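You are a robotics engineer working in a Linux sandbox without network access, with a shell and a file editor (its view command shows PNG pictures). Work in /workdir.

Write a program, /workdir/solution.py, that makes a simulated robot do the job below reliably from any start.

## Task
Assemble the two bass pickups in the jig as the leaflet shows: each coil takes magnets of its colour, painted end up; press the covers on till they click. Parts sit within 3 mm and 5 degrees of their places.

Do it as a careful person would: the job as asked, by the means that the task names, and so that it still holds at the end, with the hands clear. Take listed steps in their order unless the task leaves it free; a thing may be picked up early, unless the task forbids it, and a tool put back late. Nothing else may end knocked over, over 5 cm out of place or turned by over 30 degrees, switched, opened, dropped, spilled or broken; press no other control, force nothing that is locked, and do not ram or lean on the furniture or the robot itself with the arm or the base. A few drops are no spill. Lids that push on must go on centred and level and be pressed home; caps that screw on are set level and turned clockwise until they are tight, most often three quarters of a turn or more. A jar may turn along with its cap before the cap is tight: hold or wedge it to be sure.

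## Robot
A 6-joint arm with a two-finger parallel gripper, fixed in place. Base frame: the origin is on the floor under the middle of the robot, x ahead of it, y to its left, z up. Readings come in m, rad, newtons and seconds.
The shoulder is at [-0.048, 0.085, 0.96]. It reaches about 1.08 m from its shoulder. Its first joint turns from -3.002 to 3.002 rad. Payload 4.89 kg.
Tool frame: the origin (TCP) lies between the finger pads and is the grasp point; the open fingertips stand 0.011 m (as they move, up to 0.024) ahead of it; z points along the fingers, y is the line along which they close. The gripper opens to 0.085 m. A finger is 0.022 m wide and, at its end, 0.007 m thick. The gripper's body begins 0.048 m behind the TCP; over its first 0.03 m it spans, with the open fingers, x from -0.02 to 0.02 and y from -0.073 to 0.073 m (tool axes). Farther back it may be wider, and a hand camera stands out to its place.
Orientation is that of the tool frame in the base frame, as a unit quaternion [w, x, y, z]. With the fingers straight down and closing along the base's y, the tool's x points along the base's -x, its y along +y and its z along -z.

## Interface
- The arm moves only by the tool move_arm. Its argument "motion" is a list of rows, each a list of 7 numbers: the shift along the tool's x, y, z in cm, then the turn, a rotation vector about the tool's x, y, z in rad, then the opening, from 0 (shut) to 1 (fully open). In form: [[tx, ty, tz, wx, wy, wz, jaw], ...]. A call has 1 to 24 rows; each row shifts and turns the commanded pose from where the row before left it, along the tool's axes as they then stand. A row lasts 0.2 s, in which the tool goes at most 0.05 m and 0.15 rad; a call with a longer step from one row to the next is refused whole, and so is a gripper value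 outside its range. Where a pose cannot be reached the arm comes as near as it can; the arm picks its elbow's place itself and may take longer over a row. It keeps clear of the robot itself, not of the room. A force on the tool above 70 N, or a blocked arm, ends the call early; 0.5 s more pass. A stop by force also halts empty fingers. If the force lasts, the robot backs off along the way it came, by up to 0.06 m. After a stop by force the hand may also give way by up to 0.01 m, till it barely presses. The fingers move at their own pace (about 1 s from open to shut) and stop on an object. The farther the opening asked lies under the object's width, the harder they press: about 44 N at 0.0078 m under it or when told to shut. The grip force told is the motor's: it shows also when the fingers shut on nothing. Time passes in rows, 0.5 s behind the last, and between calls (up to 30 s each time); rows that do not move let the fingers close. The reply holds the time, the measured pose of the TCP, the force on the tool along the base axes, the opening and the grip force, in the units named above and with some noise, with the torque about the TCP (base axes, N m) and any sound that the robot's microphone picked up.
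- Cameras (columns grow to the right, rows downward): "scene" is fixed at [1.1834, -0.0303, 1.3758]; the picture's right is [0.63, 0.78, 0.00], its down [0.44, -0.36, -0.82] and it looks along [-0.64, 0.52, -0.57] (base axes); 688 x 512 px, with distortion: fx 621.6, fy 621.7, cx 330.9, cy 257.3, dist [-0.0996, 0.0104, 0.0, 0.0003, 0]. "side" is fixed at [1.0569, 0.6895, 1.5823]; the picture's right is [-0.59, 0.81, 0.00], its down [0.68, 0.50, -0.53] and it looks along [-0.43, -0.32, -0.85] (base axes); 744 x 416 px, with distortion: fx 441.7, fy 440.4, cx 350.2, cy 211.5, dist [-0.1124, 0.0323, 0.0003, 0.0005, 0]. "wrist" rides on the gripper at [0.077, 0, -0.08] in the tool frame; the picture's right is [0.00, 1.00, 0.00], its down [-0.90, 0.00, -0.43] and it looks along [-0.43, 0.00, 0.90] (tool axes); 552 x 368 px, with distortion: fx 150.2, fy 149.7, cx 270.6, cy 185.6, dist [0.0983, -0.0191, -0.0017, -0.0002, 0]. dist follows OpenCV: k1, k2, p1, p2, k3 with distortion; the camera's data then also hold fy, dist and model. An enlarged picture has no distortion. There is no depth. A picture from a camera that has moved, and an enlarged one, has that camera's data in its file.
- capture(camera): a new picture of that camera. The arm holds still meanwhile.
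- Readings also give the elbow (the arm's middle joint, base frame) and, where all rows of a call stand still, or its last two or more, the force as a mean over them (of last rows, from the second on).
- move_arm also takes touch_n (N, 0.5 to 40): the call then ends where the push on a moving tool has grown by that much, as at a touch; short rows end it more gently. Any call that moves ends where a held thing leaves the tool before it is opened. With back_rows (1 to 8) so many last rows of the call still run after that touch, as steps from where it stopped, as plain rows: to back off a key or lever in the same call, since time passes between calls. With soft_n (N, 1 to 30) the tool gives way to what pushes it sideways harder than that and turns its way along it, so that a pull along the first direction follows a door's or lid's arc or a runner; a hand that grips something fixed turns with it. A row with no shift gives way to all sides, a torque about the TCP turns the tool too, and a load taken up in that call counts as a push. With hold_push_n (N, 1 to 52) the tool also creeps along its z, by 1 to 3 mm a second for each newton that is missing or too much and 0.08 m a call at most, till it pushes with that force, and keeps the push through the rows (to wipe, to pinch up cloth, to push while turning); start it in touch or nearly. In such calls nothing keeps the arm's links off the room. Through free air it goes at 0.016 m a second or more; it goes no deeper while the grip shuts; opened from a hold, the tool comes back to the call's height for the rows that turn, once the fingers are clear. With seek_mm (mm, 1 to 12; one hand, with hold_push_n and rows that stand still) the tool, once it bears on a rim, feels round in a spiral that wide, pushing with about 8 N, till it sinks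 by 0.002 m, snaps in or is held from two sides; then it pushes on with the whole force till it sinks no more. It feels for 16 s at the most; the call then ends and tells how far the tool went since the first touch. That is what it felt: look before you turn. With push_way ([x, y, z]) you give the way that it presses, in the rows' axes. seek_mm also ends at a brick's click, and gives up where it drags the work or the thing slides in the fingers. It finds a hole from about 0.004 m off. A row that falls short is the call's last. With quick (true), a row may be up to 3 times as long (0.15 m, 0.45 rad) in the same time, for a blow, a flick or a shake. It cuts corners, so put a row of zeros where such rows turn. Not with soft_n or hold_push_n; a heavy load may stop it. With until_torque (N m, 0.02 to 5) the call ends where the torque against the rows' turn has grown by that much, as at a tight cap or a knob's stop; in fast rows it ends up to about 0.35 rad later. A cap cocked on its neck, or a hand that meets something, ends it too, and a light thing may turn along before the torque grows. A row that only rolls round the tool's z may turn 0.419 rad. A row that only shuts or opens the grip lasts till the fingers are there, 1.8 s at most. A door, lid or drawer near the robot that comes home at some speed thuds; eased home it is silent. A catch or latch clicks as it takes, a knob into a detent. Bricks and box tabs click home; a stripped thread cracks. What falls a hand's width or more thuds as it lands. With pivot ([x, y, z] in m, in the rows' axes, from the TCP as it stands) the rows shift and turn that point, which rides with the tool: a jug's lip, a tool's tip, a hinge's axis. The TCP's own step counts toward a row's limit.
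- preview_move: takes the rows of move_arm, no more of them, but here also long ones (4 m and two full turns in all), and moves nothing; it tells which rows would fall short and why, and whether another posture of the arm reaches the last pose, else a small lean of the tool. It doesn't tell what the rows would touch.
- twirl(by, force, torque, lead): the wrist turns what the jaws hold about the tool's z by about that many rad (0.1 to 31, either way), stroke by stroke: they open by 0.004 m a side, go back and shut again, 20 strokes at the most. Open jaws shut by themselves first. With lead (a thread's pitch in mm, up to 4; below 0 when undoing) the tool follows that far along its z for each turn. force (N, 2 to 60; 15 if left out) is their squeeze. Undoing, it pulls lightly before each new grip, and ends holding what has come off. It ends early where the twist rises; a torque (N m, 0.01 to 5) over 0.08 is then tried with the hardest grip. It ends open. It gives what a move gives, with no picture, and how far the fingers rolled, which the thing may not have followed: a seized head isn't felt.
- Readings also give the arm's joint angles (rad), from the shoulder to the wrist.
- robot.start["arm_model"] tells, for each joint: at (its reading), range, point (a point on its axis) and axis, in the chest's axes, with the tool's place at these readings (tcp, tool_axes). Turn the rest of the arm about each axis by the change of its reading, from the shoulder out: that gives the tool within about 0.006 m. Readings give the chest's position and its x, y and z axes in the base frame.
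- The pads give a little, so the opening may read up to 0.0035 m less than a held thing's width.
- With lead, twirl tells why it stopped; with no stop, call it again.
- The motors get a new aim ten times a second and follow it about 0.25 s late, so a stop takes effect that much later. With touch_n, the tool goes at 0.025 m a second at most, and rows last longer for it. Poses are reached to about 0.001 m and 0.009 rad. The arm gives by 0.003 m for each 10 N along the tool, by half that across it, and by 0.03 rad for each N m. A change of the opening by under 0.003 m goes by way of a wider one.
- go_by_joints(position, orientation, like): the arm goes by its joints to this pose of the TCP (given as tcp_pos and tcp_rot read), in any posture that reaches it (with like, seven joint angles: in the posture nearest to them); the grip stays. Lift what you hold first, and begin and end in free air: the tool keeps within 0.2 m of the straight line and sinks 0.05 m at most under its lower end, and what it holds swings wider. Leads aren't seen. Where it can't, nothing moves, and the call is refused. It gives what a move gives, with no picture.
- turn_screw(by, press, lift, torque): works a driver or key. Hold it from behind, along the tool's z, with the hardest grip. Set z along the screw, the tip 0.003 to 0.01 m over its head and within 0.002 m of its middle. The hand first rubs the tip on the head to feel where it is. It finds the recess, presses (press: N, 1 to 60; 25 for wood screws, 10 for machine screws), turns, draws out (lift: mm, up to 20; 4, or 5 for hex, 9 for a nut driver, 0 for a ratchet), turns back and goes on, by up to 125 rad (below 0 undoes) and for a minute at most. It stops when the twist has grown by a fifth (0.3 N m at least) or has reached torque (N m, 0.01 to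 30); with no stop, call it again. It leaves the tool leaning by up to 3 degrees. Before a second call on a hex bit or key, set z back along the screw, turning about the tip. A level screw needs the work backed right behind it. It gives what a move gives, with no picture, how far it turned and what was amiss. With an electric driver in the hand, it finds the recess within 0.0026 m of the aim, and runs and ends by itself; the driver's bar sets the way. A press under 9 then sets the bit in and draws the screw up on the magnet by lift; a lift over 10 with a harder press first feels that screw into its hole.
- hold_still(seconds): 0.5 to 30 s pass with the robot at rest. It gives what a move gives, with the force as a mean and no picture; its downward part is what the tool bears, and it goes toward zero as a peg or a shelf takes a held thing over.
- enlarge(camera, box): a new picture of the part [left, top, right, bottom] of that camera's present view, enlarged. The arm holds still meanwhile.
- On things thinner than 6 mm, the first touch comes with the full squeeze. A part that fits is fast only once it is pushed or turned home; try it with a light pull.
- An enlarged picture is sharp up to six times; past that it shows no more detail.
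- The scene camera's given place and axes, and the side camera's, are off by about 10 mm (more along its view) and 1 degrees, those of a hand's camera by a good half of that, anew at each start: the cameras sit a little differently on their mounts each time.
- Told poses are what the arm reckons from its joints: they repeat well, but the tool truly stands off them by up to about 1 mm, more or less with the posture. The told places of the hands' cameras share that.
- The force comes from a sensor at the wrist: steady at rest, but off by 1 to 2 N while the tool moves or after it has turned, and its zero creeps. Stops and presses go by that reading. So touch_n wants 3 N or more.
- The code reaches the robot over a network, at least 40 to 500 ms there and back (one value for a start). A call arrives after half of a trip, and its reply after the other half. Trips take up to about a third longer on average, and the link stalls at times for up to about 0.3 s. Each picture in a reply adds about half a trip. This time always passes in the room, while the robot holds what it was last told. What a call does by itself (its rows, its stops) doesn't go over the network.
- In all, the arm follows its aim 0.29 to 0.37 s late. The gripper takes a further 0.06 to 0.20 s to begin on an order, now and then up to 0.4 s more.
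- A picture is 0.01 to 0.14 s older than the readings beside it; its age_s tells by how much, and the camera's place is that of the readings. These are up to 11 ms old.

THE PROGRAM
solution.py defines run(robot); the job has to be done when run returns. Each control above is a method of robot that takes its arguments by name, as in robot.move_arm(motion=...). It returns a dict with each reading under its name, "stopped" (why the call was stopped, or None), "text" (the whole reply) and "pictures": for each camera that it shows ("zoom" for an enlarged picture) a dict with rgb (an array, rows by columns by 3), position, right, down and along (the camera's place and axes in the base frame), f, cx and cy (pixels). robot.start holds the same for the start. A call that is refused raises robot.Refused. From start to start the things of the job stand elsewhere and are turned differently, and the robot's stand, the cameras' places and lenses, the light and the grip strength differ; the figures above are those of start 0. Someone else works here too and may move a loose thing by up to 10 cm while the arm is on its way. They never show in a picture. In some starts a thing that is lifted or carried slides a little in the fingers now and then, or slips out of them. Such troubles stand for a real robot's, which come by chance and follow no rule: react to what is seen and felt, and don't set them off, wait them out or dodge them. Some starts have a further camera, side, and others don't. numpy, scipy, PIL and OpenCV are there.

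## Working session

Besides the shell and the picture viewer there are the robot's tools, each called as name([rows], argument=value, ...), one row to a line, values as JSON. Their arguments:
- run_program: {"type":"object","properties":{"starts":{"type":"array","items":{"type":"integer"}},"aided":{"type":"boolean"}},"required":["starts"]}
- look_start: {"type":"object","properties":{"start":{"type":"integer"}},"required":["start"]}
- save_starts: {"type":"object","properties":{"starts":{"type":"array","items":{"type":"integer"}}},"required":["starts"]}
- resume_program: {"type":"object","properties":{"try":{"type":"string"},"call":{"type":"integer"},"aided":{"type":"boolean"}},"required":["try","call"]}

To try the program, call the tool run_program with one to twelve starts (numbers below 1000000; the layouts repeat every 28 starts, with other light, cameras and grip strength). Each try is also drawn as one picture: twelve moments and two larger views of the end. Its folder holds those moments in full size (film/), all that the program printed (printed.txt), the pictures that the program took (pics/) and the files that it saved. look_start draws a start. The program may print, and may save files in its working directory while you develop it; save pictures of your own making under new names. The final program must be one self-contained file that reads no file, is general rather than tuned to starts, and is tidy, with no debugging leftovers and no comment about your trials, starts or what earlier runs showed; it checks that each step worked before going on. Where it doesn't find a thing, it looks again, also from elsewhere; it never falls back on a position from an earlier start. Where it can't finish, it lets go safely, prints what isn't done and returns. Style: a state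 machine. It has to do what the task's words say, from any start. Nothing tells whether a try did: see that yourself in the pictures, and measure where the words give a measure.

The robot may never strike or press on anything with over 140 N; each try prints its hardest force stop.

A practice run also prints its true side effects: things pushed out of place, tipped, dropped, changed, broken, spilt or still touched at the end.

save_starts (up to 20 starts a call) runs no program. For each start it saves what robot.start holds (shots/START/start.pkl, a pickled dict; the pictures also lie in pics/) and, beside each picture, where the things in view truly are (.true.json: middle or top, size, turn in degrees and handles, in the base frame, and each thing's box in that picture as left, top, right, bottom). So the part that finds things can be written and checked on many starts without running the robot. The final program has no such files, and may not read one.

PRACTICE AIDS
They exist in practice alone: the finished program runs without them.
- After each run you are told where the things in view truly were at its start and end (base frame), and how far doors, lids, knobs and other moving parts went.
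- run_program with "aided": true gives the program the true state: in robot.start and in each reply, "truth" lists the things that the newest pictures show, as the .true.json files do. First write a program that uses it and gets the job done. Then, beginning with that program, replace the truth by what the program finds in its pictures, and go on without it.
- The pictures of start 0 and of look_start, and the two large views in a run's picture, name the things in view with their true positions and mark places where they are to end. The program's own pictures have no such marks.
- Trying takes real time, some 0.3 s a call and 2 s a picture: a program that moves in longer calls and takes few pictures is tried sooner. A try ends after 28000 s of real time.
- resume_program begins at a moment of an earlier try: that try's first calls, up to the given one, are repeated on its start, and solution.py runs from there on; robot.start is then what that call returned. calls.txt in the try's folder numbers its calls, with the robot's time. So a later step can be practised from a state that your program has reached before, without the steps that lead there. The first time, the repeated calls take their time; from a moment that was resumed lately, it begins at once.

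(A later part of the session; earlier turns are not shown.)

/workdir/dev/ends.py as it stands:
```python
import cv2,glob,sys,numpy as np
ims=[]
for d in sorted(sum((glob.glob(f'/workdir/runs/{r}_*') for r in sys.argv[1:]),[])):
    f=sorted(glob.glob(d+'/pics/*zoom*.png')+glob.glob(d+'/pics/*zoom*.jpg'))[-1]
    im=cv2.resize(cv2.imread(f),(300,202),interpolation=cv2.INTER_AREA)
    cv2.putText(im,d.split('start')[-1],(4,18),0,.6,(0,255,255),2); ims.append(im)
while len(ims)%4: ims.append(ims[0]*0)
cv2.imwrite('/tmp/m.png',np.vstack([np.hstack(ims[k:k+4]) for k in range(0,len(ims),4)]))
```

View /tmp/m.png

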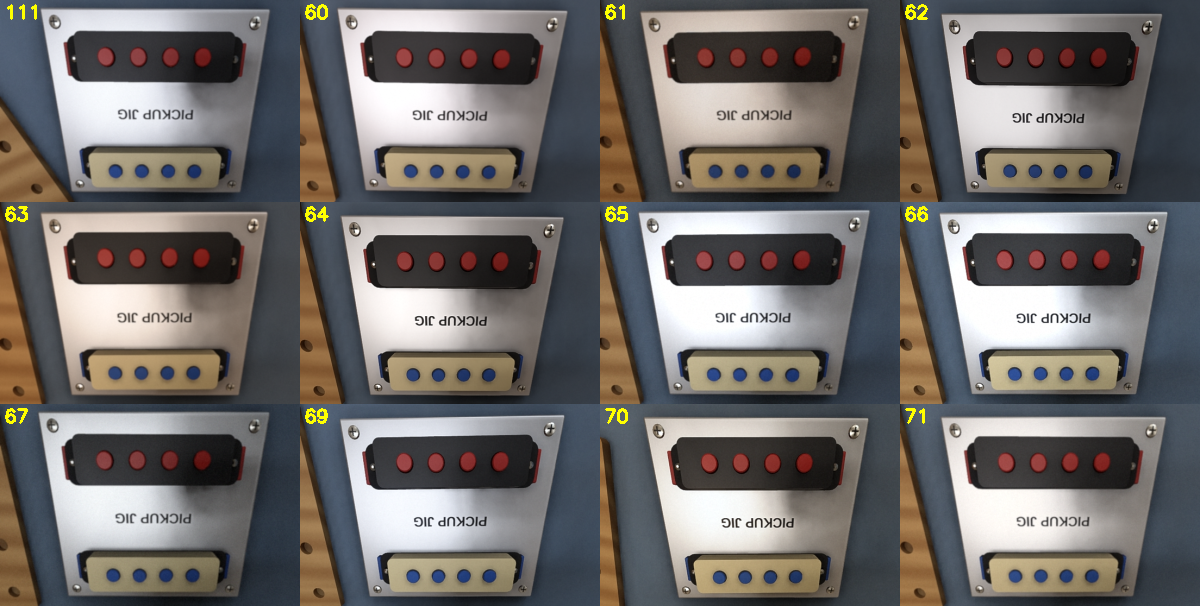

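run_program(starts=[28016,28017,28018,28019,28020,28021,28022,28023])

```text
start 28016: the program ran to its end; ended at 532 s after 313 calls; force stops 0; side effects: none; picture: runs/031_start28016/film.png
truly, at the start (base frame, m): red pickup coil middle [0.541, 0.527, 0.748], turned -83.0 degrees; red pole magnet middle [0.747, 0.404, 0.75], turned 149.0 degrees; red pole magnet middle [0.852, 0.427, 0.752], turned 35.0 degrees; red pole magnet middle [0.661, 0.356, 0.75], turned -114.0 degrees; red pole magnet middle [0.628, 0.551, 0.75], turned -19.0 degrees; blue pickup coil middle [0.48, 0.446, 0.748], turned 96.0 degrees; blue pole magnet middle [0.774, 0.255, 0.75], turned -172.0 degrees; blue pole magnet middle [0.706, 0.355, 0.75], turned -16.0 degrees; blue pole magnet middle [0.795, 0.361, 0.75], turned -60.0 degrees; blue pole magnet middle [0.712, 0.554, 0.75], turned -9.0 degrees; black pickup cover middle [0.59, 0.329, 0.748], turned -148.0 degrees; cream pickup cover middle [0.702, 0.29, 0.748], turned -152.0 degrees
truly, at the end (base frame, m): red pickup coil middle [0.665, 0.419, 0.768], turned 0.0 degrees; red pole magnet middle [0.674, 0.42, 0.772], turned 146.0 degrees; red pole magnet middle [0.693, 0.419, 0.772], turned -45.0 degrees; red pole magnet middle [0.655, 0.419, 0.772], turned -168.0 degrees; red pole magnet middle [0.636, 0.419, 0.772], turned 77.0 degrees; blue pickup coil middle [0.665, 0.491, 0.768], turned -180.0 degrees; blue pole magnet middle [0.675, 0.491, 0.772], turned -79.0 degrees; blue pole magnet middle [0.656, 0.491, 0.772], turned 80.0 degrees; blue pole magnet middle [0.637, 0.491, 0.772], turned 35.0 degrees; blue pole magnet middle [0.694, 0.491, 0.772], turned 56.0 degrees; black pickup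 cover middle [0.665, 0.419, 0.771], turned 180.0 degrees; cream pickup cover middle [0.665, 0.491, 0.771], turned -180.0 degrees; leaflet middle [0.728, 0.731, 0.873], turned -10.0 degrees; magnet rack middle [0.823, 0.488, 0.744], turned 6.0 degrees; scrap tray middle [0.96, 0.485, 0.754], turned 0.0 degrees; spare gear wheel middle [0.855, 0.285, 0.744], turned -180.0 degrees
Both pickups are assembled.

start 28017: the program ran to its end; ended at 623 s after 316 calls; force stops 0; side effects: none; picture: runs/031_start28017/film.png
truly, at the start (base frame, m): red pickup coil middle [0.462, 0.564, 0.748], turned 85.0 degrees; red pole magnet middle [0.601, 0.646, 0.75], turned 125.0 degrees; red pole magnet middle [0.531, 0.365, 0.75], turned 90.0 degrees; red pole magnet middle [0.662, 0.63, 0.75], turned 13.0 degrees; red pole magnet middle [0.531, 0.316, 0.75], turned -75.0 degrees; blue pickup coil middle [0.383, 0.556, 0.748], turned -127.0 degrees; blue pole magnet middle [0.472, 0.388, 0.75], turned -36.0 degrees; blue pole magnet middle [0.637, 0.299, 0.75], turned -128.0 degrees; blue pole magnet middle [0.729, 0.37, 0.75], turned 128.0 degrees; blue pole magnet middle [0.638, 0.401, 0.75], turned 74.0 degrees; black pickup cover middle [0.405, 0.439, 0.748], turned -54.0 degrees; cream pickup cover middle [0.581, 0.321, 0.748], turned 93.0 degrees
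truly, at the end (base frame, m): red pickup coil middle [0.565, 0.469, 0.768], turned 0.0 degrees; red pole magnet middle [0.594, 0.469, 0.772], turned -147.0 degrees; red pole magnet middle [0.556, 0.469, 0.772], turned -178.0 degrees; red pole magnet middle [0.575, 0.469, 0.772], turned 101.0 degrees; red pole magnet middle [0.537, 0.469, 0.772], turned 11.0 degrees; blue pickup coil middle [0.565, 0.541, 0.768], turned -180.0 degrees; blue pole magnet middle [0.556, 0.541, 0.772], turned 56.0 degrees; blue pole magnet middle [0.575, 0.541, 0.772], turned -33.0 degrees; blue pole magnet middle [0.594, 0.541, 0.772], turned -146.0 degrees; blue pole magnet middle [0.536, 0.541, 0.772], turned 169.0 degrees; black pickup cover middle [0.565, 0.469, 0.771], turned 0.0 degrees; cream pickup cover middle [0.565, 0.541, 0.771], turned -180.0 degrees; leaflet middle [0.607, 0.77, 0.873], turned 1.0 degrees; magnet rack middle [0.71, 0.505, 0.744], turned 0.0 degrees; scrap tray middle [0.86, 0.535, 0.754], turned 0.0 degrees; spare gear wheel middle [0.755, 0.335, 0.744], turned 180.0 degrees
Both pickups are assembled.

start 28018: the program ran to its end; ended at 1084 s after 510 calls; force stops 0; side effects: none; picture: runs/031_start28018/film.png
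truly, at the start (base frame, m): red pickup coil middle [0.694, 0.357, 0.748], turned -5.0 degrees; red pole magnet middle [0.694, 0.312, 0.75], turned 175.0 degrees; red pole magnet middle [0.61, 0.391, 0.75], turned 65.0 degrees; red pole magnet middle [0.749, 0.65, 0.75], turned 28.0 degrees; red pole magnet middle [0.561, 0.411, 0.75], turned -70.0 degrees; blue pickup coil middle [0.467, 0.619, 0.748], turned -25.0 degrees; blue pole magnet middle [0.51, 0.48, 0.75], turned 3.0 degrees; blue pole magnet middle [0.562, 0.642, 0.75], turned -127.0 degrees; blue pole magnet middle [0.622, 0.652, 0.75], turned 149.0 degrees; blue pole magnet middle [0.87, 0.637, 0.75], turned 35.0 degrees; black pickup cover middle [0.466, 0.45, 0.748], turned 79.0 degrees; cream pickup cover middle [0.527, 0.301, 0.748], turned -133.0 degrees
truly, at the end (base frame, m): red pickup coil middle [0.615, 0.469, 0.768], turned 0.0 degrees; red pole magnet middle [0.587, 0.469, 0.772], turned -101.0 degrees; red pole magnet middle [0.625, 0.469, 0.772], turned -155.0 degrees; red pole magnet middle [0.644, 0.469, 0.772], turned -56.0 degrees; red pole magnet middle [0.605, 0.469, 0.772], turned 10.0 degrees; blue pickup coil middle [0.615, 0.541, 0.768], turned 0.0 degrees; blue pole magnet middle [0.586, 0.541, 0.772], turned 34.0 degrees; blue pole magnet middle [0.605, 0.541, 0.772], turned 147.0 degrees; blue pole magnet middle [0.643, 0.541, 0.772], turned -125.0 degrees; blue pole magnet middle [0.624, 0.541, 0.772], turned 9.0 degrees; black pickup cover middle [0.615, 0.469, 0.771], turned 0.0 degrees; cream pickup cover middle [0.615, 0.541, 0.771], turned -180.0 degrees; leaflet middle [0.626, 0.783, 0.873], turned -1.0 degrees; magnet rack middle [0.76, 0.505, 0.744], turned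 0.0 degrees; scrap tray middle [0.91, 0.535, 0.754], turned 0.0 degrees; spare gear wheel middle [0.805, 0.335, 0.744], turned 180.0 degrees
carry: stopped in row 9: the held thing left the tool; the commanded pose is now the measured one
carry: stopped in row 10: the held thing left the tool; the commanded pose is now the measured one
grasp: the fingers did not close on the red magnet
grasp: stopped in row 2: the held thing left the tool; the commanded pose is now the measured one
Both pickups are assembled.

start 28019: the program ran to its end; ended at 774 s after 358 calls; force stops 0; side effects: none; picture: runs/031_start28019/film.png
truly, at the start (base frame, m): red pickup coil middle [0.407, 0.439, 0.748], turned 88.0 degrees; red pole magnet middle [0.411, 0.313, 0.75], turned 20.0 degrees; red pole magnet middle [0.647, 0.29, 0.75], turned -41.0 degrees; red pole magnet middle [0.497, 0.513, 0.75], turned -166.0 degrees; red pole magnet middle [0.625, 0.52, 0.75], turned -66.0 degrees; blue pickup coil middle [0.334, 0.391, 0.748], turned 74.0 degrees; blue pole magnet middle [0.569, 0.28, 0.75], turned 1.0 degrees; blue pole magnet middle [0.587, 0.515, 0.75], turned -58.0 degrees; blue pole magnet middle [0.727, 0.328, 0.75], turned -145.0 degrees; blue pole magnet middle [0.576, 0.251, 0.75], turned 3.0 degrees; black pickup cover middle [0.472, 0.215, 0.748], turned -68.0 degrees; cream pickup cover middle [0.363, 0.237, 0.748], turned -170.0 degrees; spare gear wheel middle [0.705, 0.235, 0.744], turned 180.0 degrees; thumb nut middle [0.829, 0.243, 0.818], turned 180.0 degrees; nylon thrust washer middle [0.829, 0.243, 0.812], turned 180.0 degrees; stripped gear wheel middle [0.829, 0.243, 0.805], turned 180.0 degrees
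truly, at the end (base frame, m): red pickup coil middle [0.515, 0.369, 0.768], turned 0.0 degrees; red pole magnet middle [0.487, 0.369, 0.772], turned -75.0 degrees; red pole magnet middle [0.506, 0.369, 0.772], turned -123.0 degrees; red pole magnet middle [0.525, 0.369, 0.772], turned 100.0 degrees; red pole magnet middle [0.544, 0.369, 0.772], turned -152.0 degrees; blue pickup coil middle [0.515, 0.441, 0.768], turned 0.0 degrees; blue pole magnet middle [0.487, 0.441, 0.772], turned -87.0 degrees; blue pole magnet middle [0.525, 0.441, 0.772], turned -145.0 degrees; blue pole magnet middle [0.544, 0.441, 0.772], turned -60.0 degrees; blue pole magnet middle [0.506, 0.441, 0.772], turned -78.0 degrees; black pickup cover middle [0.515, 0.369, 0.771], turned 0.0 degrees; cream pickup cover middle [0.515, 0.441, 0.771], turned 180.0 degrees; magnet rack middle [0.66, 0.405, 0.744], turned 0.0 degrees; leaflet middle [0.546, 0.698, 0.873], turned -2.0 degrees; scrap tray middle [0.81, 0.435, 0.754], turned 0.0 degrees; spare gear wheel middle [0.705, 0.235, 0.744], turned 180.0 degrees
examine: the red coil is not where it was
carry: stopped in row 8: the held thing left the tool; the commanded pose is now the measured one
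Both pickups are assembled.

start 28020: the program ran to its end; ended at 552 s after 295 calls; force stops 0; side effects: none; picture: runs/031_start28020/film.png
truly, at the start (base frame, m): red pickup coil middle [0.293, 0.608, 0.748], turned 25.0 degrees; red pole magnet middle [0.678, 0.624, 0.75], turned -76.0 degrees; red pole magnet middle [0.671, 0.416, 0.75], turned -178.0 degrees; red pole magnet middle [0.421, 0.338, 0.75], turned 38.0 degrees; red pole magnet middle [0.559, 0.608, 0.75], turned 20.0 degrees; blue pickup coil middle [0.338, 0.486, 0.748], turned 82.0 degrees; blue pole magnet middle [0.6, 0.38, 0.75], turned -4.0 degrees; blue pole magnet middle [0.528, 0.643, 0.75], turned -109.0 degrees; blue pole magnet middle [0.455, 0.354, 0.75], turned -77.0 degrees; blue pole magnet middle [0.365, 0.369, 0.75], turned 167.0 degrees; black pickup cover middle [0.26, 0.331, 0.748], turned -84.0 degrees; cream pickup cover middle [0.535, 0.338, 0.748], turned -90.0 degrees; spare gear wheel middle [0.655, 0.335, 0.744], turned 180.0 degrees; thumb nut middle [0.779, 0.343, 0.818], turned 180.0 degrees; nylon thrust washer middle [0.779, 0.343, 0.812], turned 180.0 degrees; stripped gear wheel middle [0.779, 0.343, 0.805], turned 180.0 degrees
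truly, at the end (base frame, m): red pickup coil middle [0.465, 0.469, 0.768], turned 0.0 degrees; red pole magnet middle [0.455, 0.469, 0.772], turned -152.0 degrees; red pole magnet middle [0.494, 0.469, 0.772], turned 167.0 degrees; red pole magnet middle [0.436, 0.469, 0.772], turned 123.0 degrees; red pole magnet middle [0.475, 0.469, 0.772], turned 104.0 degrees; blue pickup coil middle [0.465, 0.541, 0.768], turned 0.0 degrees; blue pole magnet middle [0.437, 0.541, 0.772], turned -104.0 degrees; blue pole magnet middle [0.494, 0.541, 0.772], turned -8.0 degrees; blue pole magnet middle [0.475, 0.541, 0.772], turned -155.0 degrees; blue pole magnet middle [0.456, 0.541, 0.772], turned -100.0 degrees; black pickup cover middle [0.465, 0.469, 0.771], turned 0.0 degrees; cream pickup cover middle [0.465, 0.541, 0.771], turned 180.0 degrees; leaflet middle [0.453, 0.776, 0.873], turned -2.0 degrees; magnet rack middle [0.61, 0.505, 0.744], turned 0.0 degrees; scrap tray middle [0.76, 0.535, 0.754], turned 0.0 degrees; spare gear wheel middle [0.655, 0.335, 0.744], turned 180.0 degrees
Both pickups are assembled.

start 28021: the program ran to its end; ended at 523 s after 301 calls; force stops 0; side effects: none; picture: runs/031_start28021/film.png
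truly, at the start (base frame, m): red pickup coil middle [0.509, 0.615, 0.748], turned 10.0 degrees; red pole magnet middle [0.466, 0.367, 0.75], turned -179.0 degrees; red pole magnet middle [0.371, 0.62, 0.75], turned 97.0 degrees; red pole magnet middle [0.547, 0.409, 0.75], turned 172.0 degrees; red pole magnet middle [0.711, 0.419, 0.75], turned -27.0 degrees; blue pickup coil middle [0.354, 0.404, 0.748], turned -144.0 degrees; blue pole magnet middle [0.598, 0.631, 0.75], turned -11.0 degrees; blue pole magnet middle [0.668, 0.484, 0.752], turned -90.0 degrees; blue pole magnet middle [0.515, 0.39, 0.75], turned -81.0 degrees; blue pole magnet middle [0.683, 0.611, 0.75], turned 57.0 degrees; black pickup cover middle [0.389, 0.542, 0.748], turned -83.0 degrees; cream pickup cover middle [0.606, 0.335, 0.748], turned -46.0 degrees; magnet rack middle [0.647, 0.506, 0.744], turned -2.0 degrees
truly, at the end (base frame, m): red pickup coil middle [0.515, 0.469, 0.768], turned 0.0 degrees; red pole magnet middle [0.487, 0.469, 0.772], turned 93.0 degrees; red pole magnet middle [0.506, 0.469, 0.772], turned 12.0 degrees; red pole magnet middle [0.524, 0.469, 0.772], turned 77.0 degrees; red pole magnet middle [0.544, 0.469, 0.772], turned 39.0 degrees; blue pickup coil middle [0.515, 0.541, 0.768], turned 180.0 degrees; blue pole magnet middle [0.544, 0.541, 0.772], turned -102.0 degrees; blue pole magnet middle [0.486, 0.541, 0.772], turned -180.0 degrees; blue pole magnet middle [0.505, 0.541, 0.772], turned -167.0 degrees; blue pole magnet middle [0.525, 0.541, 0.772], turned 147.0 degrees; black pickup cover middle [0.515, 0.469, 0.771], turned 0.0 degrees; cream pickup cover middle [0.515, 0.541, 0.771], turned 0.0 degrees; magnet rack middle [0.647, 0.506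, 0.744], turned -2.0 degrees; leaflet middle [0.63, 0.774, 0.873], turned -5.0 degrees; scrap tray middle [0.81, 0.535, 0.754], turned 0.0 degrees; spare gear wheel middle [0.705, 0.335, 0.744], turned 180.0 degrees
Both pickups are assembled.

start 28022: the program ran to its end; ended at 546 s after 311 calls; force stops 0; side effects: none; picture: runs/031_start28022/film.png
truly, at the start (base frame, m): red pickup coil middle [0.629, 0.385, 0.748], turned -76.0 degrees; red pole magnet middle [0.511, 0.666, 0.75], turned -60.0 degrees; red pole magnet middle [0.754, 0.42, 0.75], turned -129.0 degrees; red pole magnet middle [0.64, 0.681, 0.75], turned 130.0 degrees; red pole magnet middle [0.718, 0.636, 0.75], turned -54.0 degrees; blue pickup coil middle [0.509, 0.583, 0.748], turned -61.0 degrees; blue pole magnet middle [0.719, 0.465, 0.75], turned -111.0 degrees; blue pole magnet middle [0.747, 0.457, 0.75], turned 139.0 degrees; blue pole magnet middle [0.586, 0.477, 0.75], turned 28.0 degrees; blue pole magnet middle [0.819, 0.421, 0.75], turned -160.0 degrees; black pickup cover middle [0.499, 0.417, 0.748], turned 49.0 degrees; cream pickup cover middle [0.703, 0.382, 0.748], turned 79.0 degrees
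truly, at the end (base frame, m): red pickup coil middle [0.665, 0.519, 0.768], turned 0.0 degrees; red pole magnet middle [0.675, 0.519, 0.772], turned 35.0 degrees; red pole magnet middle [0.637, 0.519, 0.772], turned -79.0 degrees; red pole magnet middle [0.694, 0.519, 0.772], turned 32.0 degrees; red pole magnet middle [0.656, 0.519, 0.772], turned -124.0 degrees; blue pickup coil middle [0.665, 0.591, 0.768], turned 0.0 degrees; blue pole magnet middle [0.694, 0.591, 0.772], turned -17.0 degrees; blue pole magnet middle [0.636, 0.591, 0.772], turned -169.0 degrees; blue pole magnet middle [0.675, 0.591, 0.772], turned 124.0 degrees; blue pole magnet middle [0.655, 0.591, 0.772], turned -76.0 degrees; black pickup cover middle [0.665, 0.519, 0.771], turned 0.0 degrees; cream pickup cover middle [0.665, 0.591, 0.771], turned 0.0 degrees; leaflet middle [0.711, 0.824, 0.873], turned 3.0 degrees; magnet rack middle [0.81, 0.555, 0.744], turned 0.0 degrees; scrap tray middle [0.96, 0.585, 0.754], turned 0.0 degrees; spare gear wheel middle [0.855, 0.385, 0.744], turned -180.0 degrees
Both pickups are assembled.

start 28023: the program ran to its end; ended at 659 s after 314 calls; force stops 0; side effects: none; picture: runs/031_start28023/film.png
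truly, at the start (base frame, m): red pickup coil middle [0.465, 0.616, 0.748], turned -3.0 degrees; red pole magnet middle [0.368, 0.303, 0.75], turned -146.0 degrees; red pole magnet middle [0.647, 0.329, 0.75], turned 99.0 degrees; red pole magnet middle [0.596, 0.638, 0.75], turned 82.0 degrees; red pole magnet middle [0.588, 0.603, 0.75], turned 160.0 degrees; blue pickup coil middle [0.38, 0.513, 0.748], turned -73.0 degrees; blue pole magnet middle [0.707, 0.383, 0.75], turned -52.0 degrees; blue pole magnet middle [0.572, 0.414, 0.75], turned 110.0 degrees; blue pole magnet middle [0.457, 0.432, 0.75], turned 121.0 degrees; blue pole magnet middle [0.748, 0.649, 0.75], turned 25.0 degrees; black pickup cover middle [0.56, 0.36, 0.748], turned -9.0 degrees; cream pickup cover middle [0.385, 0.391, 0.748], turned 140.0 degrees
truly, at the end (base frame, m): red pickup coil middle [0.515, 0.469, 0.768], turned 0.0 degrees; red pole magnet middle [0.524, 0.469, 0.772], turned 124.0 degrees; red pole magnet middle [0.505, 0.469, 0.772], turned 11.0 degrees; red pole magnet middle [0.543, 0.469, 0.772], turned -10.0 degrees; red pole magnet middle [0.486, 0.469, 0.772], turned 73.0 degrees; blue pickup coil middle [0.515, 0.541, 0.768], turned 0.0 degrees; blue pole magnet middle [0.505, 0.541, 0.772], turned -94.0 degrees; blue pole magnet middle [0.486, 0.541, 0.772], turned 17.0 degrees; blue pole magnet middle [0.543, 0.541, 0.772], turned 32.0 degrees; blue pole magnet middle [0.524, 0.541, 0.772], turned -44.0 degrees; black pickup cover middle [0.515, 0.469, 0.771], turned 0.0 degrees; cream pickup cover middle [0.515, 0.541, 0.771], turned 180.0 degrees; magnet rack middle [0.66, 0.505, 0.744], turned 0.0 degrees; leaflet middle [0.523, 0.801, 0.873], turned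 5.0 degrees; scrap tray middle [0.81, 0.535, 0.754], turned 0.0 degrees; spare gear wheel middle [0.705, 0.335, 0.744], turned -180.0 degrees
Both pickups are assembled.
```

run_program(starts=[28024,28025,28026,28000,28001,28002,28003,28012])

```text
start 28024: the program ran to its end; ended at 638 s after 335 calls; force stops 0; side effects: none; picture: runs/032_start28024/film.png
truly, at the start (base frame, m): red pickup coil middle [0.437, 0.451, 0.748], turned 3.0 degrees; red pole magnet middle [0.667, 0.383, 0.75], turned -29.0 degrees; red pole magnet middle [0.573, 0.365, 0.75], turned -80.0 degrees; red pole magnet middle [0.834, 0.385, 0.75], turned -30.0 degrees; red pole magnet middle [0.609, 0.597, 0.75], turned -54.0 degrees; blue pickup coil middle [0.484, 0.559, 0.748], turned 108.0 degrees; blue pole magnet middle [0.577, 0.581, 0.75], turned 9.0 degrees; blue pole magnet middle [0.673, 0.414, 0.75], turned -137.0 degrees; blue pole magnet middle [0.445, 0.346, 0.75], turned 147.0 degrees; blue pole magnet middle [0.681, 0.613, 0.75], turned -20.0 degrees; black pickup cover middle [0.713, 0.341, 0.748], turned -177.0 degrees; cream pickup cover middle [0.521, 0.299, 0.748], turned 13.0 degrees
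truly, at the end (base frame, m): red pickup coil middle [0.615, 0.469, 0.768], turned 0.0 degrees; red pole magnet middle [0.606, 0.469, 0.772], turned -124.0 degrees; red pole magnet middle [0.587, 0.469, 0.772], turned -167.0 degrees; red pole magnet middle [0.644, 0.469, 0.772], turned -14.0 degrees; red pole magnet middle [0.625, 0.469, 0.772], turned -132.0 degrees; blue pickup coil middle [0.615, 0.541, 0.768], turned 180.0 degrees; blue pole magnet middle [0.586, 0.541, 0.772], turned 100.0 degrees; blue pole magnet middle [0.624, 0.541, 0.772], turned -51.0 degrees; blue pole magnet middle [0.605, 0.541, 0.772], turned 57.0 degrees; blue pole magnet middle [0.643, 0.541, 0.772], turned -105.0 degrees; black pickup cover middle [0.615, 0.469, 0.771], turned -180.0 degrees; cream pickup cover middle [0.615, 0.541, 0.771], turned 0.0 degrees; leaflet middle [0.639, 0.772, 0.873], turned -1.0 degrees; magnet rack middle [0.76, 0.505, 0.744], turned 0.0 degrees; scrap tray middle [0.91, 0.535, 0.754], turned 0.0 degrees; spare gear wheel middle [0.805, 0.335, 0.744], turned -180.0 degrees
examine: the blue coil is not where it was
Both pickups are assembled.

start 28025: the program ran to its end; ended at 591 s after 304 calls; force stops 0; side effects: none; picture: runs/032_start28025/film.png
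truly, at the start (base frame, m): red pickup coil middle [0.504, 0.477, 0.748], turned 91.0 degrees; red pole magnet middle [0.542, 0.258, 0.75], turned -179.0 degrees; red pole magnet middle [0.881, 0.602, 0.75], turned 38.0 degrees; red pole magnet middle [0.72, 0.23, 0.75], turned -53.0 degrees; red pole magnet middle [0.82, 0.56, 0.75], turned 16.0 degrees; blue pickup coil middle [0.447, 0.344, 0.748], turned -7.0 degrees; blue pole magnet middle [0.575, 0.309, 0.75], turned 119.0 degrees; blue pole magnet middle [0.624, 0.312, 0.75], turned -18.0 degrees; blue pole magnet middle [0.755, 0.588, 0.75], turned 5.0 degrees; blue pole magnet middle [0.66, 0.583, 0.75], turned -154.0 degrees; black pickup cover middle [0.428, 0.543, 0.748], turned 58.0 degrees; cream pickup cover middle [0.719, 0.322, 0.748], turned 2.0 degrees; spare gear wheel middle [0.805, 0.285, 0.744], turned 180.0 degrees
truly, at the end (base frame, m): red pickup coil middle [0.615, 0.419, 0.768], turned 180.0 degrees; red pole magnet middle [0.587, 0.419, 0.772], turned -88.0 degrees; red pole magnet middle [0.644, 0.419, 0.772], turned 12.0 degrees; red pole magnet middle [0.606, 0.419, 0.772], turned 33.0 degrees; red pole magnet middle [0.625, 0.419, 0.772], turned 13.0 degrees; blue pickup coil middle [0.615, 0.491, 0.768], turned 0.0 degrees; blue pole magnet middle [0.606, 0.491, 0.772], turned -145.0 degrees; blue pole magnet middle [0.587, 0.491, 0.772], turned 80.0 degrees; blue pole magnet middle [0.625, 0.491, 0.772], turned 103.0 degrees; blue pole magnet middle [0.644, 0.491, 0.772], turned 125.0 degrees; black pickup cover middle [0.615, 0.419, 0.771], turned 0.0 degrees; cream pickup cover middle [0.615, 0.491, 0.771], turned 0.0 degrees; leaflet middle [0.64, 0.731, 0.873],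 turned 7.0 degrees; magnet rack middle [0.76, 0.455, 0.744], turned 0.0 degrees; scrap tray middle [0.91, 0.485, 0.754], turned 0.0 degrees; spare gear wheel middle [0.805, 0.285, 0.744], turned 180.0 degrees
Both pickups are assembled.

start 28026: the program ran to its end; ended at 569 s after 318 calls; force stops 0; side effects: none; picture: runs/032_start28026/film.png
truly, at the start (base frame, m): red pickup coil middle [0.375, 0.401, 0.748], turned -90.0 degrees; red pole magnet middle [0.431, 0.55, 0.75], turned 180.0 degrees; red pole magnet middle [0.421, 0.333, 0.75], turned -116.0 degrees; red pole magnet middle [0.741, 0.378, 0.75], turned -12.0 degrees; red pole magnet middle [0.639, 0.302, 0.75], turned 86.0 degrees; blue pickup coil middle [0.511, 0.321, 0.748], turned 8.0 degrees; blue pole magnet middle [0.717, 0.531, 0.75], turned -16.0 degrees; blue pole magnet middle [0.487, 0.567, 0.75], turned -131.0 degrees; blue pole magnet middle [0.675, 0.354, 0.75], turned -2.0 degrees; blue pole magnet middle [0.685, 0.563, 0.75], turned -122.0 degrees; black pickup cover middle [0.361, 0.233, 0.748], turned -174.0 degrees; cream pickup cover middle [0.531, 0.248, 0.748], turned -155.0 degrees; spare gear wheel middle [0.705, 0.285, 0.744], turned -180.0 degrees; thumb nut middle [0.829, 0.293, 0.818], turned 180.0 degrees; stripped gear wheel middle [0.829, 0.293, 0.805], turned 180.0 degrees; thumb nut middle [0.829, 0.347, 0.818], turned 180.0 degrees
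truly, at the end (base frame, m): red pickup coil middle [0.515, 0.419, 0.768], turned 0.0 degrees; red pole magnet middle [0.525, 0.419, 0.772], turned 89.0 degrees; red pole magnet middle [0.506, 0.419, 0.772], turned -34.0 degrees; red pole magnet middle [0.544, 0.419, 0.772], turned 52.0 degrees; red pole magnet middle [0.487, 0.419, 0.772], turned -12.0 degrees; blue pickup coil middle [0.515, 0.491, 0.768], turned 0.0 degrees; blue pole magnet middle [0.524, 0.491, 0.772], turned -33.0 degrees; blue pole magnet middle [0.543, 0.491, 0.772], turned 148.0 degrees; blue pole magnet middle [0.486, 0.491, 0.772], turned -95.0 degrees; blue pole magnet middle [0.505, 0.491, 0.772], turned 159.0 degrees; black pickup cover middle [0.515, 0.419, 0.771], turned 180.0 degrees; cream pickup cover middle [0.515, 0.491, 0.771], turned -180.0 degrees; leaflet middle [0.512, 0.709, 0.873], turned -1.0 degrees; magnet rack middle [0.66, 0.455, 0.744], turned 0.0 degrees; scrap tray middle [0.81, 0.485, 0.754], turned 0.0 degrees; spare gear wheel middle [0.705, 0.285, 0.744], turned -180.0 degrees
Both pickups are assembled.

start 28000: the program ran to its end; ended at 527 s after 307 calls; force stops 0; side effects: none; picture: runs/032_start28000/film.png
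truly, at the start (base frame, m): red pickup coil middle [0.671, 0.325, 0.748], turned 157.0 degrees; red pole magnet middle [0.747, 0.618, 0.75], turned 152.0 degrees; red pole magnet middle [0.879, 0.451, 0.75], turned -27.0 degrees; red pole magnet middle [0.58, 0.34, 0.75], turned 134.0 degrees; red pole magnet middle [0.6, 0.626, 0.75], turned 160.0 degrees; blue pickup coil middle [0.519, 0.614, 0.748], turned 177.0 degrees; blue pole magnet middle [0.634, 0.427, 0.75], turned -19.0 degrees; blue pole magnet middle [0.562, 0.529, 0.75], turned 76.0 degrees; blue pole magnet middle [0.737, 0.659, 0.75], turned -38.0 degrees; blue pole magnet middle [0.757, 0.333, 0.75], turned 64.0 degrees; black pickup cover middle [0.49, 0.405, 0.748], turned -180.0 degrees; cream pickup cover middle [0.523, 0.3, 0.748], turned 6.0 degrees; spare gear wheel middle [0.855, 0.335, 0.744], turned -180.0 degrees; magnet rack middle [0.81, 0.505, 0.744], turned 0.0 degrees
truly, at the end (base frame, m): red pickup coil middle [0.665, 0.469, 0.768], turned -180.0 degrees; red pole magnet middle [0.656, 0.469, 0.772], turned 58.0 degrees; red pole magnet middle [0.694, 0.469, 0.772], turned -49.0 degrees; red pole magnet middle [0.637, 0.469, 0.772], turned 42.0 degrees; red pole magnet middle [0.674, 0.469, 0.772], turned 74.0 degrees; blue pickup coil middle [0.665, 0.541, 0.768], turned -180.0 degrees; blue pole magnet middle [0.675, 0.541, 0.772], turned -105.0 degrees; blue pole magnet middle [0.656, 0.541, 0.772], turned -10.0 degrees; blue pole magnet middle [0.694, 0.541, 0.772], turned -124.0 degrees; blue pole magnet middle [0.637, 0.541, 0.772], turned -31.0 degrees; black pickup cover middle [0.665, 0.469, 0.771], turned -180.0 degrees; cream pickup cover middle [0.665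, 0.541, 0.771], turned 0.0 degrees; leaflet middle [0.672, 0.797, 0.873], turned 6.0 degrees; magnet rack middle [0.81, 0.505, 0.744], turned 0.0 degrees; scrap tray middle [0.96, 0.535, 0.754], turned 0.0 degrees; spare gear wheel middle [0.855, 0.335, 0.744], turned -180.0 degrees
Both pickups are assembled.

start 28001: the program ran to its end; ended at 551 s after 320 calls; force stops 0; side effects: none; picture: runs/032_start28001/film.png
truly, at the start (base frame, m): red pickup coil middle [0.399, 0.517, 0.748], turned -74.0 degrees; red pole magnet middle [0.646, 0.371, 0.75], turned -176.0 degrees; red pole magnet middle [0.562, 0.597, 0.75], turned 43.0 degrees; red pole magnet middle [0.603, 0.443, 0.75], turned 71.0 degrees; red pole magnet middle [0.517, 0.342, 0.75], turned -139.0 degrees; blue pickup coil middle [0.311, 0.547, 0.748], turned 81.0 degrees; blue pole magnet middle [0.512, 0.371, 0.75], turned 15.0 degrees; blue pole magnet middle [0.528, 0.425, 0.75], turned 66.0 degrees; blue pole magnet middle [0.547, 0.35, 0.75], turned -162.0 degrees; blue pole magnet middle [0.746, 0.603, 0.75], turned -15.0 degrees; black pickup cover middle [0.512, 0.285, 0.748], turned -9.0 degrees; cream pickup cover middle [0.425, 0.368, 0.748], turned -126.0 degrees
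truly, at the end (base frame, m): red pickup coil middle [0.515, 0.469, 0.768], turned 0.0 degrees; red pole magnet middle [0.487, 0.469, 0.772], turned -79.0 degrees; red pole magnet middle [0.544, 0.469, 0.772], turned 128.0 degrees; red pole magnet middle [0.525, 0.469, 0.772], turned 79.0 degrees; red pole magnet middle [0.506, 0.469, 0.772], turned 124.0 degrees; blue pickup coil middle [0.515, 0.541, 0.768], turned 0.0 degrees; blue pole magnet middle [0.506, 0.541, 0.772], turned 101.0 degrees; blue pole magnet middle [0.487, 0.541, 0.772], turned -25.0 degrees; blue pole magnet middle [0.525, 0.541, 0.772], turned 145.0 degrees; blue pole magnet middle [0.544, 0.541, 0.772], turned 12.0 degrees; black pickup cover middle [0.515, 0.469, 0.771], turned 0.0 degrees; cream pickup cover middle [0.515, 0.541, 0.771], turned 180.0 degrees; leaflet middle [0.529, 0.767, 0.873], turned 1.0 degrees; magnet rack middle [0.66, 0.505, 0.744], turned 0.0 degrees; scrap tray middle [0.81, 0.535, 0.754], turned 0.0 degrees; spare gear wheel middle [0.705, 0.335, 0.744], turned 180.0 degrees
Both pickups are assembled.

start 28002: the program ran to its end; ended at 618 s after 314 calls; force stops 0; side effects: none; picture: runs/032_start28002/film.png
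truly, at the start (base frame, m): red pickup coil middle [0.393, 0.45, 0.748], turned 106.0 degrees; red pole magnet middle [0.349, 0.344, 0.75], turned 24.0 degrees; red pole magnet middle [0.711, 0.515, 0.75], turned -170.0 degrees; red pole magnet middle [0.539, 0.502, 0.75], turned 69.0 degrees; red pole magnet middle [0.61, 0.28, 0.75], turned 116.0 degrees; blue pickup coil middle [0.315, 0.432, 0.748], turned 112.0 degrees; blue pole magnet middle [0.618, 0.188, 0.75], turned -11.0 degrees; blue pole magnet middle [0.62, 0.229, 0.75], turned -26.0 degrees; blue pole magnet middle [0.566, 0.231, 0.75], turned 179.0 degrees; blue pole magnet middle [0.491, 0.522, 0.75], turned -119.0 degrees; black pickup cover middle [0.35, 0.23, 0.748], turned -145.0 degrees; cream pickup cover middle [0.483, 0.282, 0.748], turned 171.0 degrees
truly, at the end (base frame, m): red pickup coil middle [0.515, 0.369, 0.768], turned -180.0 degrees; red pole magnet middle [0.506, 0.369, 0.772], turned -64.0 degrees; red pole magnet middle [0.544, 0.369, 0.772], turned 101.0 degrees; red pole magnet middle [0.525, 0.369, 0.772], turned -17.0 degrees; red pole magnet middle [0.487, 0.369, 0.772], turned 32.0 degrees; blue pickup coil middle [0.515, 0.441, 0.768], turned 180.0 degrees; blue pole magnet middle [0.525, 0.441, 0.772], turned -101.0 degrees; blue pole magnet middle [0.487, 0.441, 0.772], turned -124.0 degrees; blue pole magnet middle [0.506, 0.44, 0.772], turned 87.0 degrees; blue pole magnet middle [0.544, 0.441, 0.772], turned 146.0 degrees; black pickup cover middle [0.515, 0.369, 0.771], turned -180.0 degrees; cream pickup cover middle [0.515, 0.441, 0.771], turned -180.0 degrees; leaflet middle [0.552, 0.659, 0.873], turned -2.0 degrees; magnet rack middle [0.66, 0.405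, 0.744], turned 0.0 degrees; scrap tray middle [0.81, 0.435, 0.754], turned 0.0 degrees; spare gear wheel middle [0.705, 0.235, 0.744], turned 180.0 degrees
Both pickups are assembled.

start 28003: the program ran to its end; ended at 565 s after 317 calls; force stops 0; side effects: none; picture: runs/032_start28003/film.png
truly, at the start (base frame, m): red pickup coil middle [0.399, 0.274, 0.748], turned 89.0 degrees; red pole magnet middle [0.445, 0.228, 0.75], turned -146.0 degrees; red pole magnet middle [0.65, 0.243, 0.75], turned -129.0 degrees; red pole magnet middle [0.764, 0.505, 0.75], turned -46.0 degrees; red pole magnet middle [0.772, 0.392, 0.75], turned -113.0 degrees; blue pickup coil middle [0.37, 0.481, 0.748], turned -82.0 degrees; blue pole magnet middle [0.595, 0.561, 0.75], turned 162.0 degrees; blue pole magnet middle [0.588, 0.23, 0.75], turned 28.0 degrees; blue pole magnet middle [0.653, 0.316, 0.75], turned 83.0 degrees; blue pole magnet middle [0.745, 0.565, 0.75], turned -75.0 degrees; black pickup cover middle [0.437, 0.435, 0.748], turned -74.0 degrees; cream pickup cover middle [0.556, 0.311, 0.748], turned -141.0 degrees; magnet rack middle [0.71, 0.455, 0.744], turned 0.0 degrees; leaflet middle [0.595, 0.727, 0.873], turned 10.0 degrees; spare gear wheel middle [0.755, 0.285, 0.744], turned 180.0 degrees
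truly, at the end (base frame, m): red pickup coil middle [0.565, 0.419, 0.768], turned 0.0 degrees; red pole magnet middle [0.556, 0.419, 0.772], turned 124.0 degrees; red pole magnet middle [0.537, 0.419, 0.772], turned -32.0 degrees; red pole magnet middle [0.594, 0.419, 0.772], turned -58.0 degrees; red pole magnet middle [0.575, 0.419, 0.772], turned 159.0 degrees; blue pickup coil middle [0.565, 0.491, 0.768], turned 0.0 degrees; blue pole magnet middle [0.593, 0.491, 0.772], turned -99.0 degrees; blue pole magnet middle [0.536, 0.491, 0.772], turned -56.0 degrees; blue pole magnet middle [0.556, 0.491, 0.772], turned 168.0 degrees; blue pole magnet middle [0.575, 0.491, 0.772], turned -170.0 degrees; black pickup cover middle [0.565, 0.419, 0.771], turned 0.0 degrees; cream pickup cover middle [0.565, 0.491, 0.771], turned -180.0 degrees; leaflet middle [0.595, 0.727, 0.873], turned 10.0 degrees; magnet rack middle [0.71, 0.455, 0.744], turned 0.0 degrees; scrap tray middle [0.86, 0.485, 0.754], turned 0.0 degrees; spare gear wheel middle [0.755, 0.285, 0.744], turned 180.0 degrees
Both pickups are assembled.

start 28012: the program ran to its end; ended at 541 s after 321 calls; force stops 0; side effects: none; picture: runs/032_start28012/film.png
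truly, at the start (base frame, m): red pickup coil middle [0.41, 0.531, 0.748], turned -97.0 degrees; red pole magnet middle [0.734, 0.397, 0.75], turned -174.0 degrees; red pole magnet middle [0.352, 0.567, 0.75], turned 21.0 degrees; red pole magnet middle [0.45, 0.612, 0.75], turned -19.0 degrees; red pole magnet middle [0.467, 0.52, 0.75], turned 42.0 degrees; blue pickup coil middle [0.508, 0.408, 0.748], turned -164.0 degrees; blue pole magnet middle [0.635, 0.389, 0.75], turned 170.0 degrees; blue pole magnet middle [0.659, 0.354, 0.75], turned -119.0 degrees; blue pole magnet middle [0.657, 0.458, 0.75], turned -78.0 degrees; blue pole magnet middle [0.679, 0.396, 0.75], turned -80.0 degrees; black pickup cover middle [0.401, 0.294, 0.748], turned 175.0 degrees; cream pickup cover middle [0.528, 0.316, 0.748], turned 91.0 degrees
truly, at the end (base frame, m): red pickup coil middle [0.565, 0.469, 0.768], turned 180.0 degrees; red pole magnet middle [0.575, 0.469, 0.772], turned -79.0 degrees; red pole magnet middle [0.537, 0.469, 0.772], turned 108.0 degrees; red pole magnet middle [0.594, 0.469, 0.772], turned -102.0 degrees; red pole magnet middle [0.556, 0.469, 0.772], turned -56.0 degrees; blue pickup coil middle [0.565, 0.541, 0.768], turned -180.0 degrees; blue pole magnet middle [0.574, 0.541, 0.772], turned -102.0 degrees; blue pole magnet middle [0.536, 0.541, 0.772], turned -34.0 degrees; blue pole magnet middle [0.593, 0.541, 0.772], turned 11.0 degrees; blue pole magnet middle [0.556, 0.541, 0.772], turned 11.0 degrees; black pickup cover middle [0.565, 0.469, 0.771], turned 180.0 degrees; cream pickup cover middle [0.565, 0.541, 0.771], turned 180.0 degrees; leaflet middle [0.6, 0.788, 0.873], turned 7.0 degrees; magnet rack middle [0.71, 0.505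, 0.744], turned 0.0 degrees; scrap tray middle [0.86, 0.535, 0.754], turned 0.0 degrees; spare gear wheel middle [0.755, 0.335, 0.744], turned -180.0 degrees
Both pickups are assembled.
```

```bash
cd /workdir && python dev/ends.py 031 032 && python -c "
import cv2; m=cv2.imread('/tmp/m.png'); cv2.imwrite('/tmp/m.png',cv2.resize(m,None,fx=.75,fy=.75,interpolation=cv2.INTER_AREA))"; md5sum solution.py runs/030_start60/solution.py runs/032_start28012/solution.py; grep -v Both runs/03[012]_*/printed.txt | cut -c1-105
```

```text
2d558701774541fd1e15752a1bc8a318  solution.py
2d558701774541fd1e15752a1bc8a318  runs/030_start60/solution.py
2d558701774541fd1e15752a1bc8a318  runs/032_start28012/solution.py
runs/030_start64/printed.txt:carry: stopped in row 18: the held thing left the tool; the commanded pose i
runs/030_start67/printed.txt:examine: the red coil is not where it was
runs/031_start28018/printed.txt:carry: stopped in row 9: the held thing left the tool; the commanded pose
runs/031_start28018/printed.txt:carry: stopped in row 10: the held thing left the tool; the commanded pos
runs/031_start28018/printed.txt:grasp: the fingers did not close on the red magnet
runs/031_start28018/printed.txt:grasp: stopped in row 2: the held thing left the tool; the commanded pose
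runs/031_start28019/printed.txt:examine: the red coil is not where it was
runs/031_start28019/printed.txt:carry: stopped in row 8: the held thing left the tool; the commanded pose
runs/032_start28024/printed.txt:examine: the blue coil is not where it was
```

View /tmp/m.png

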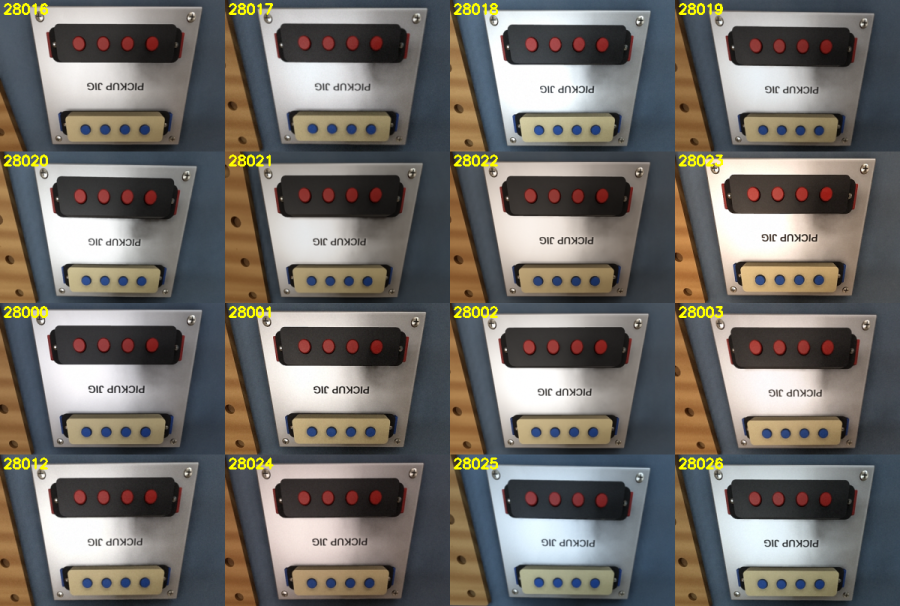

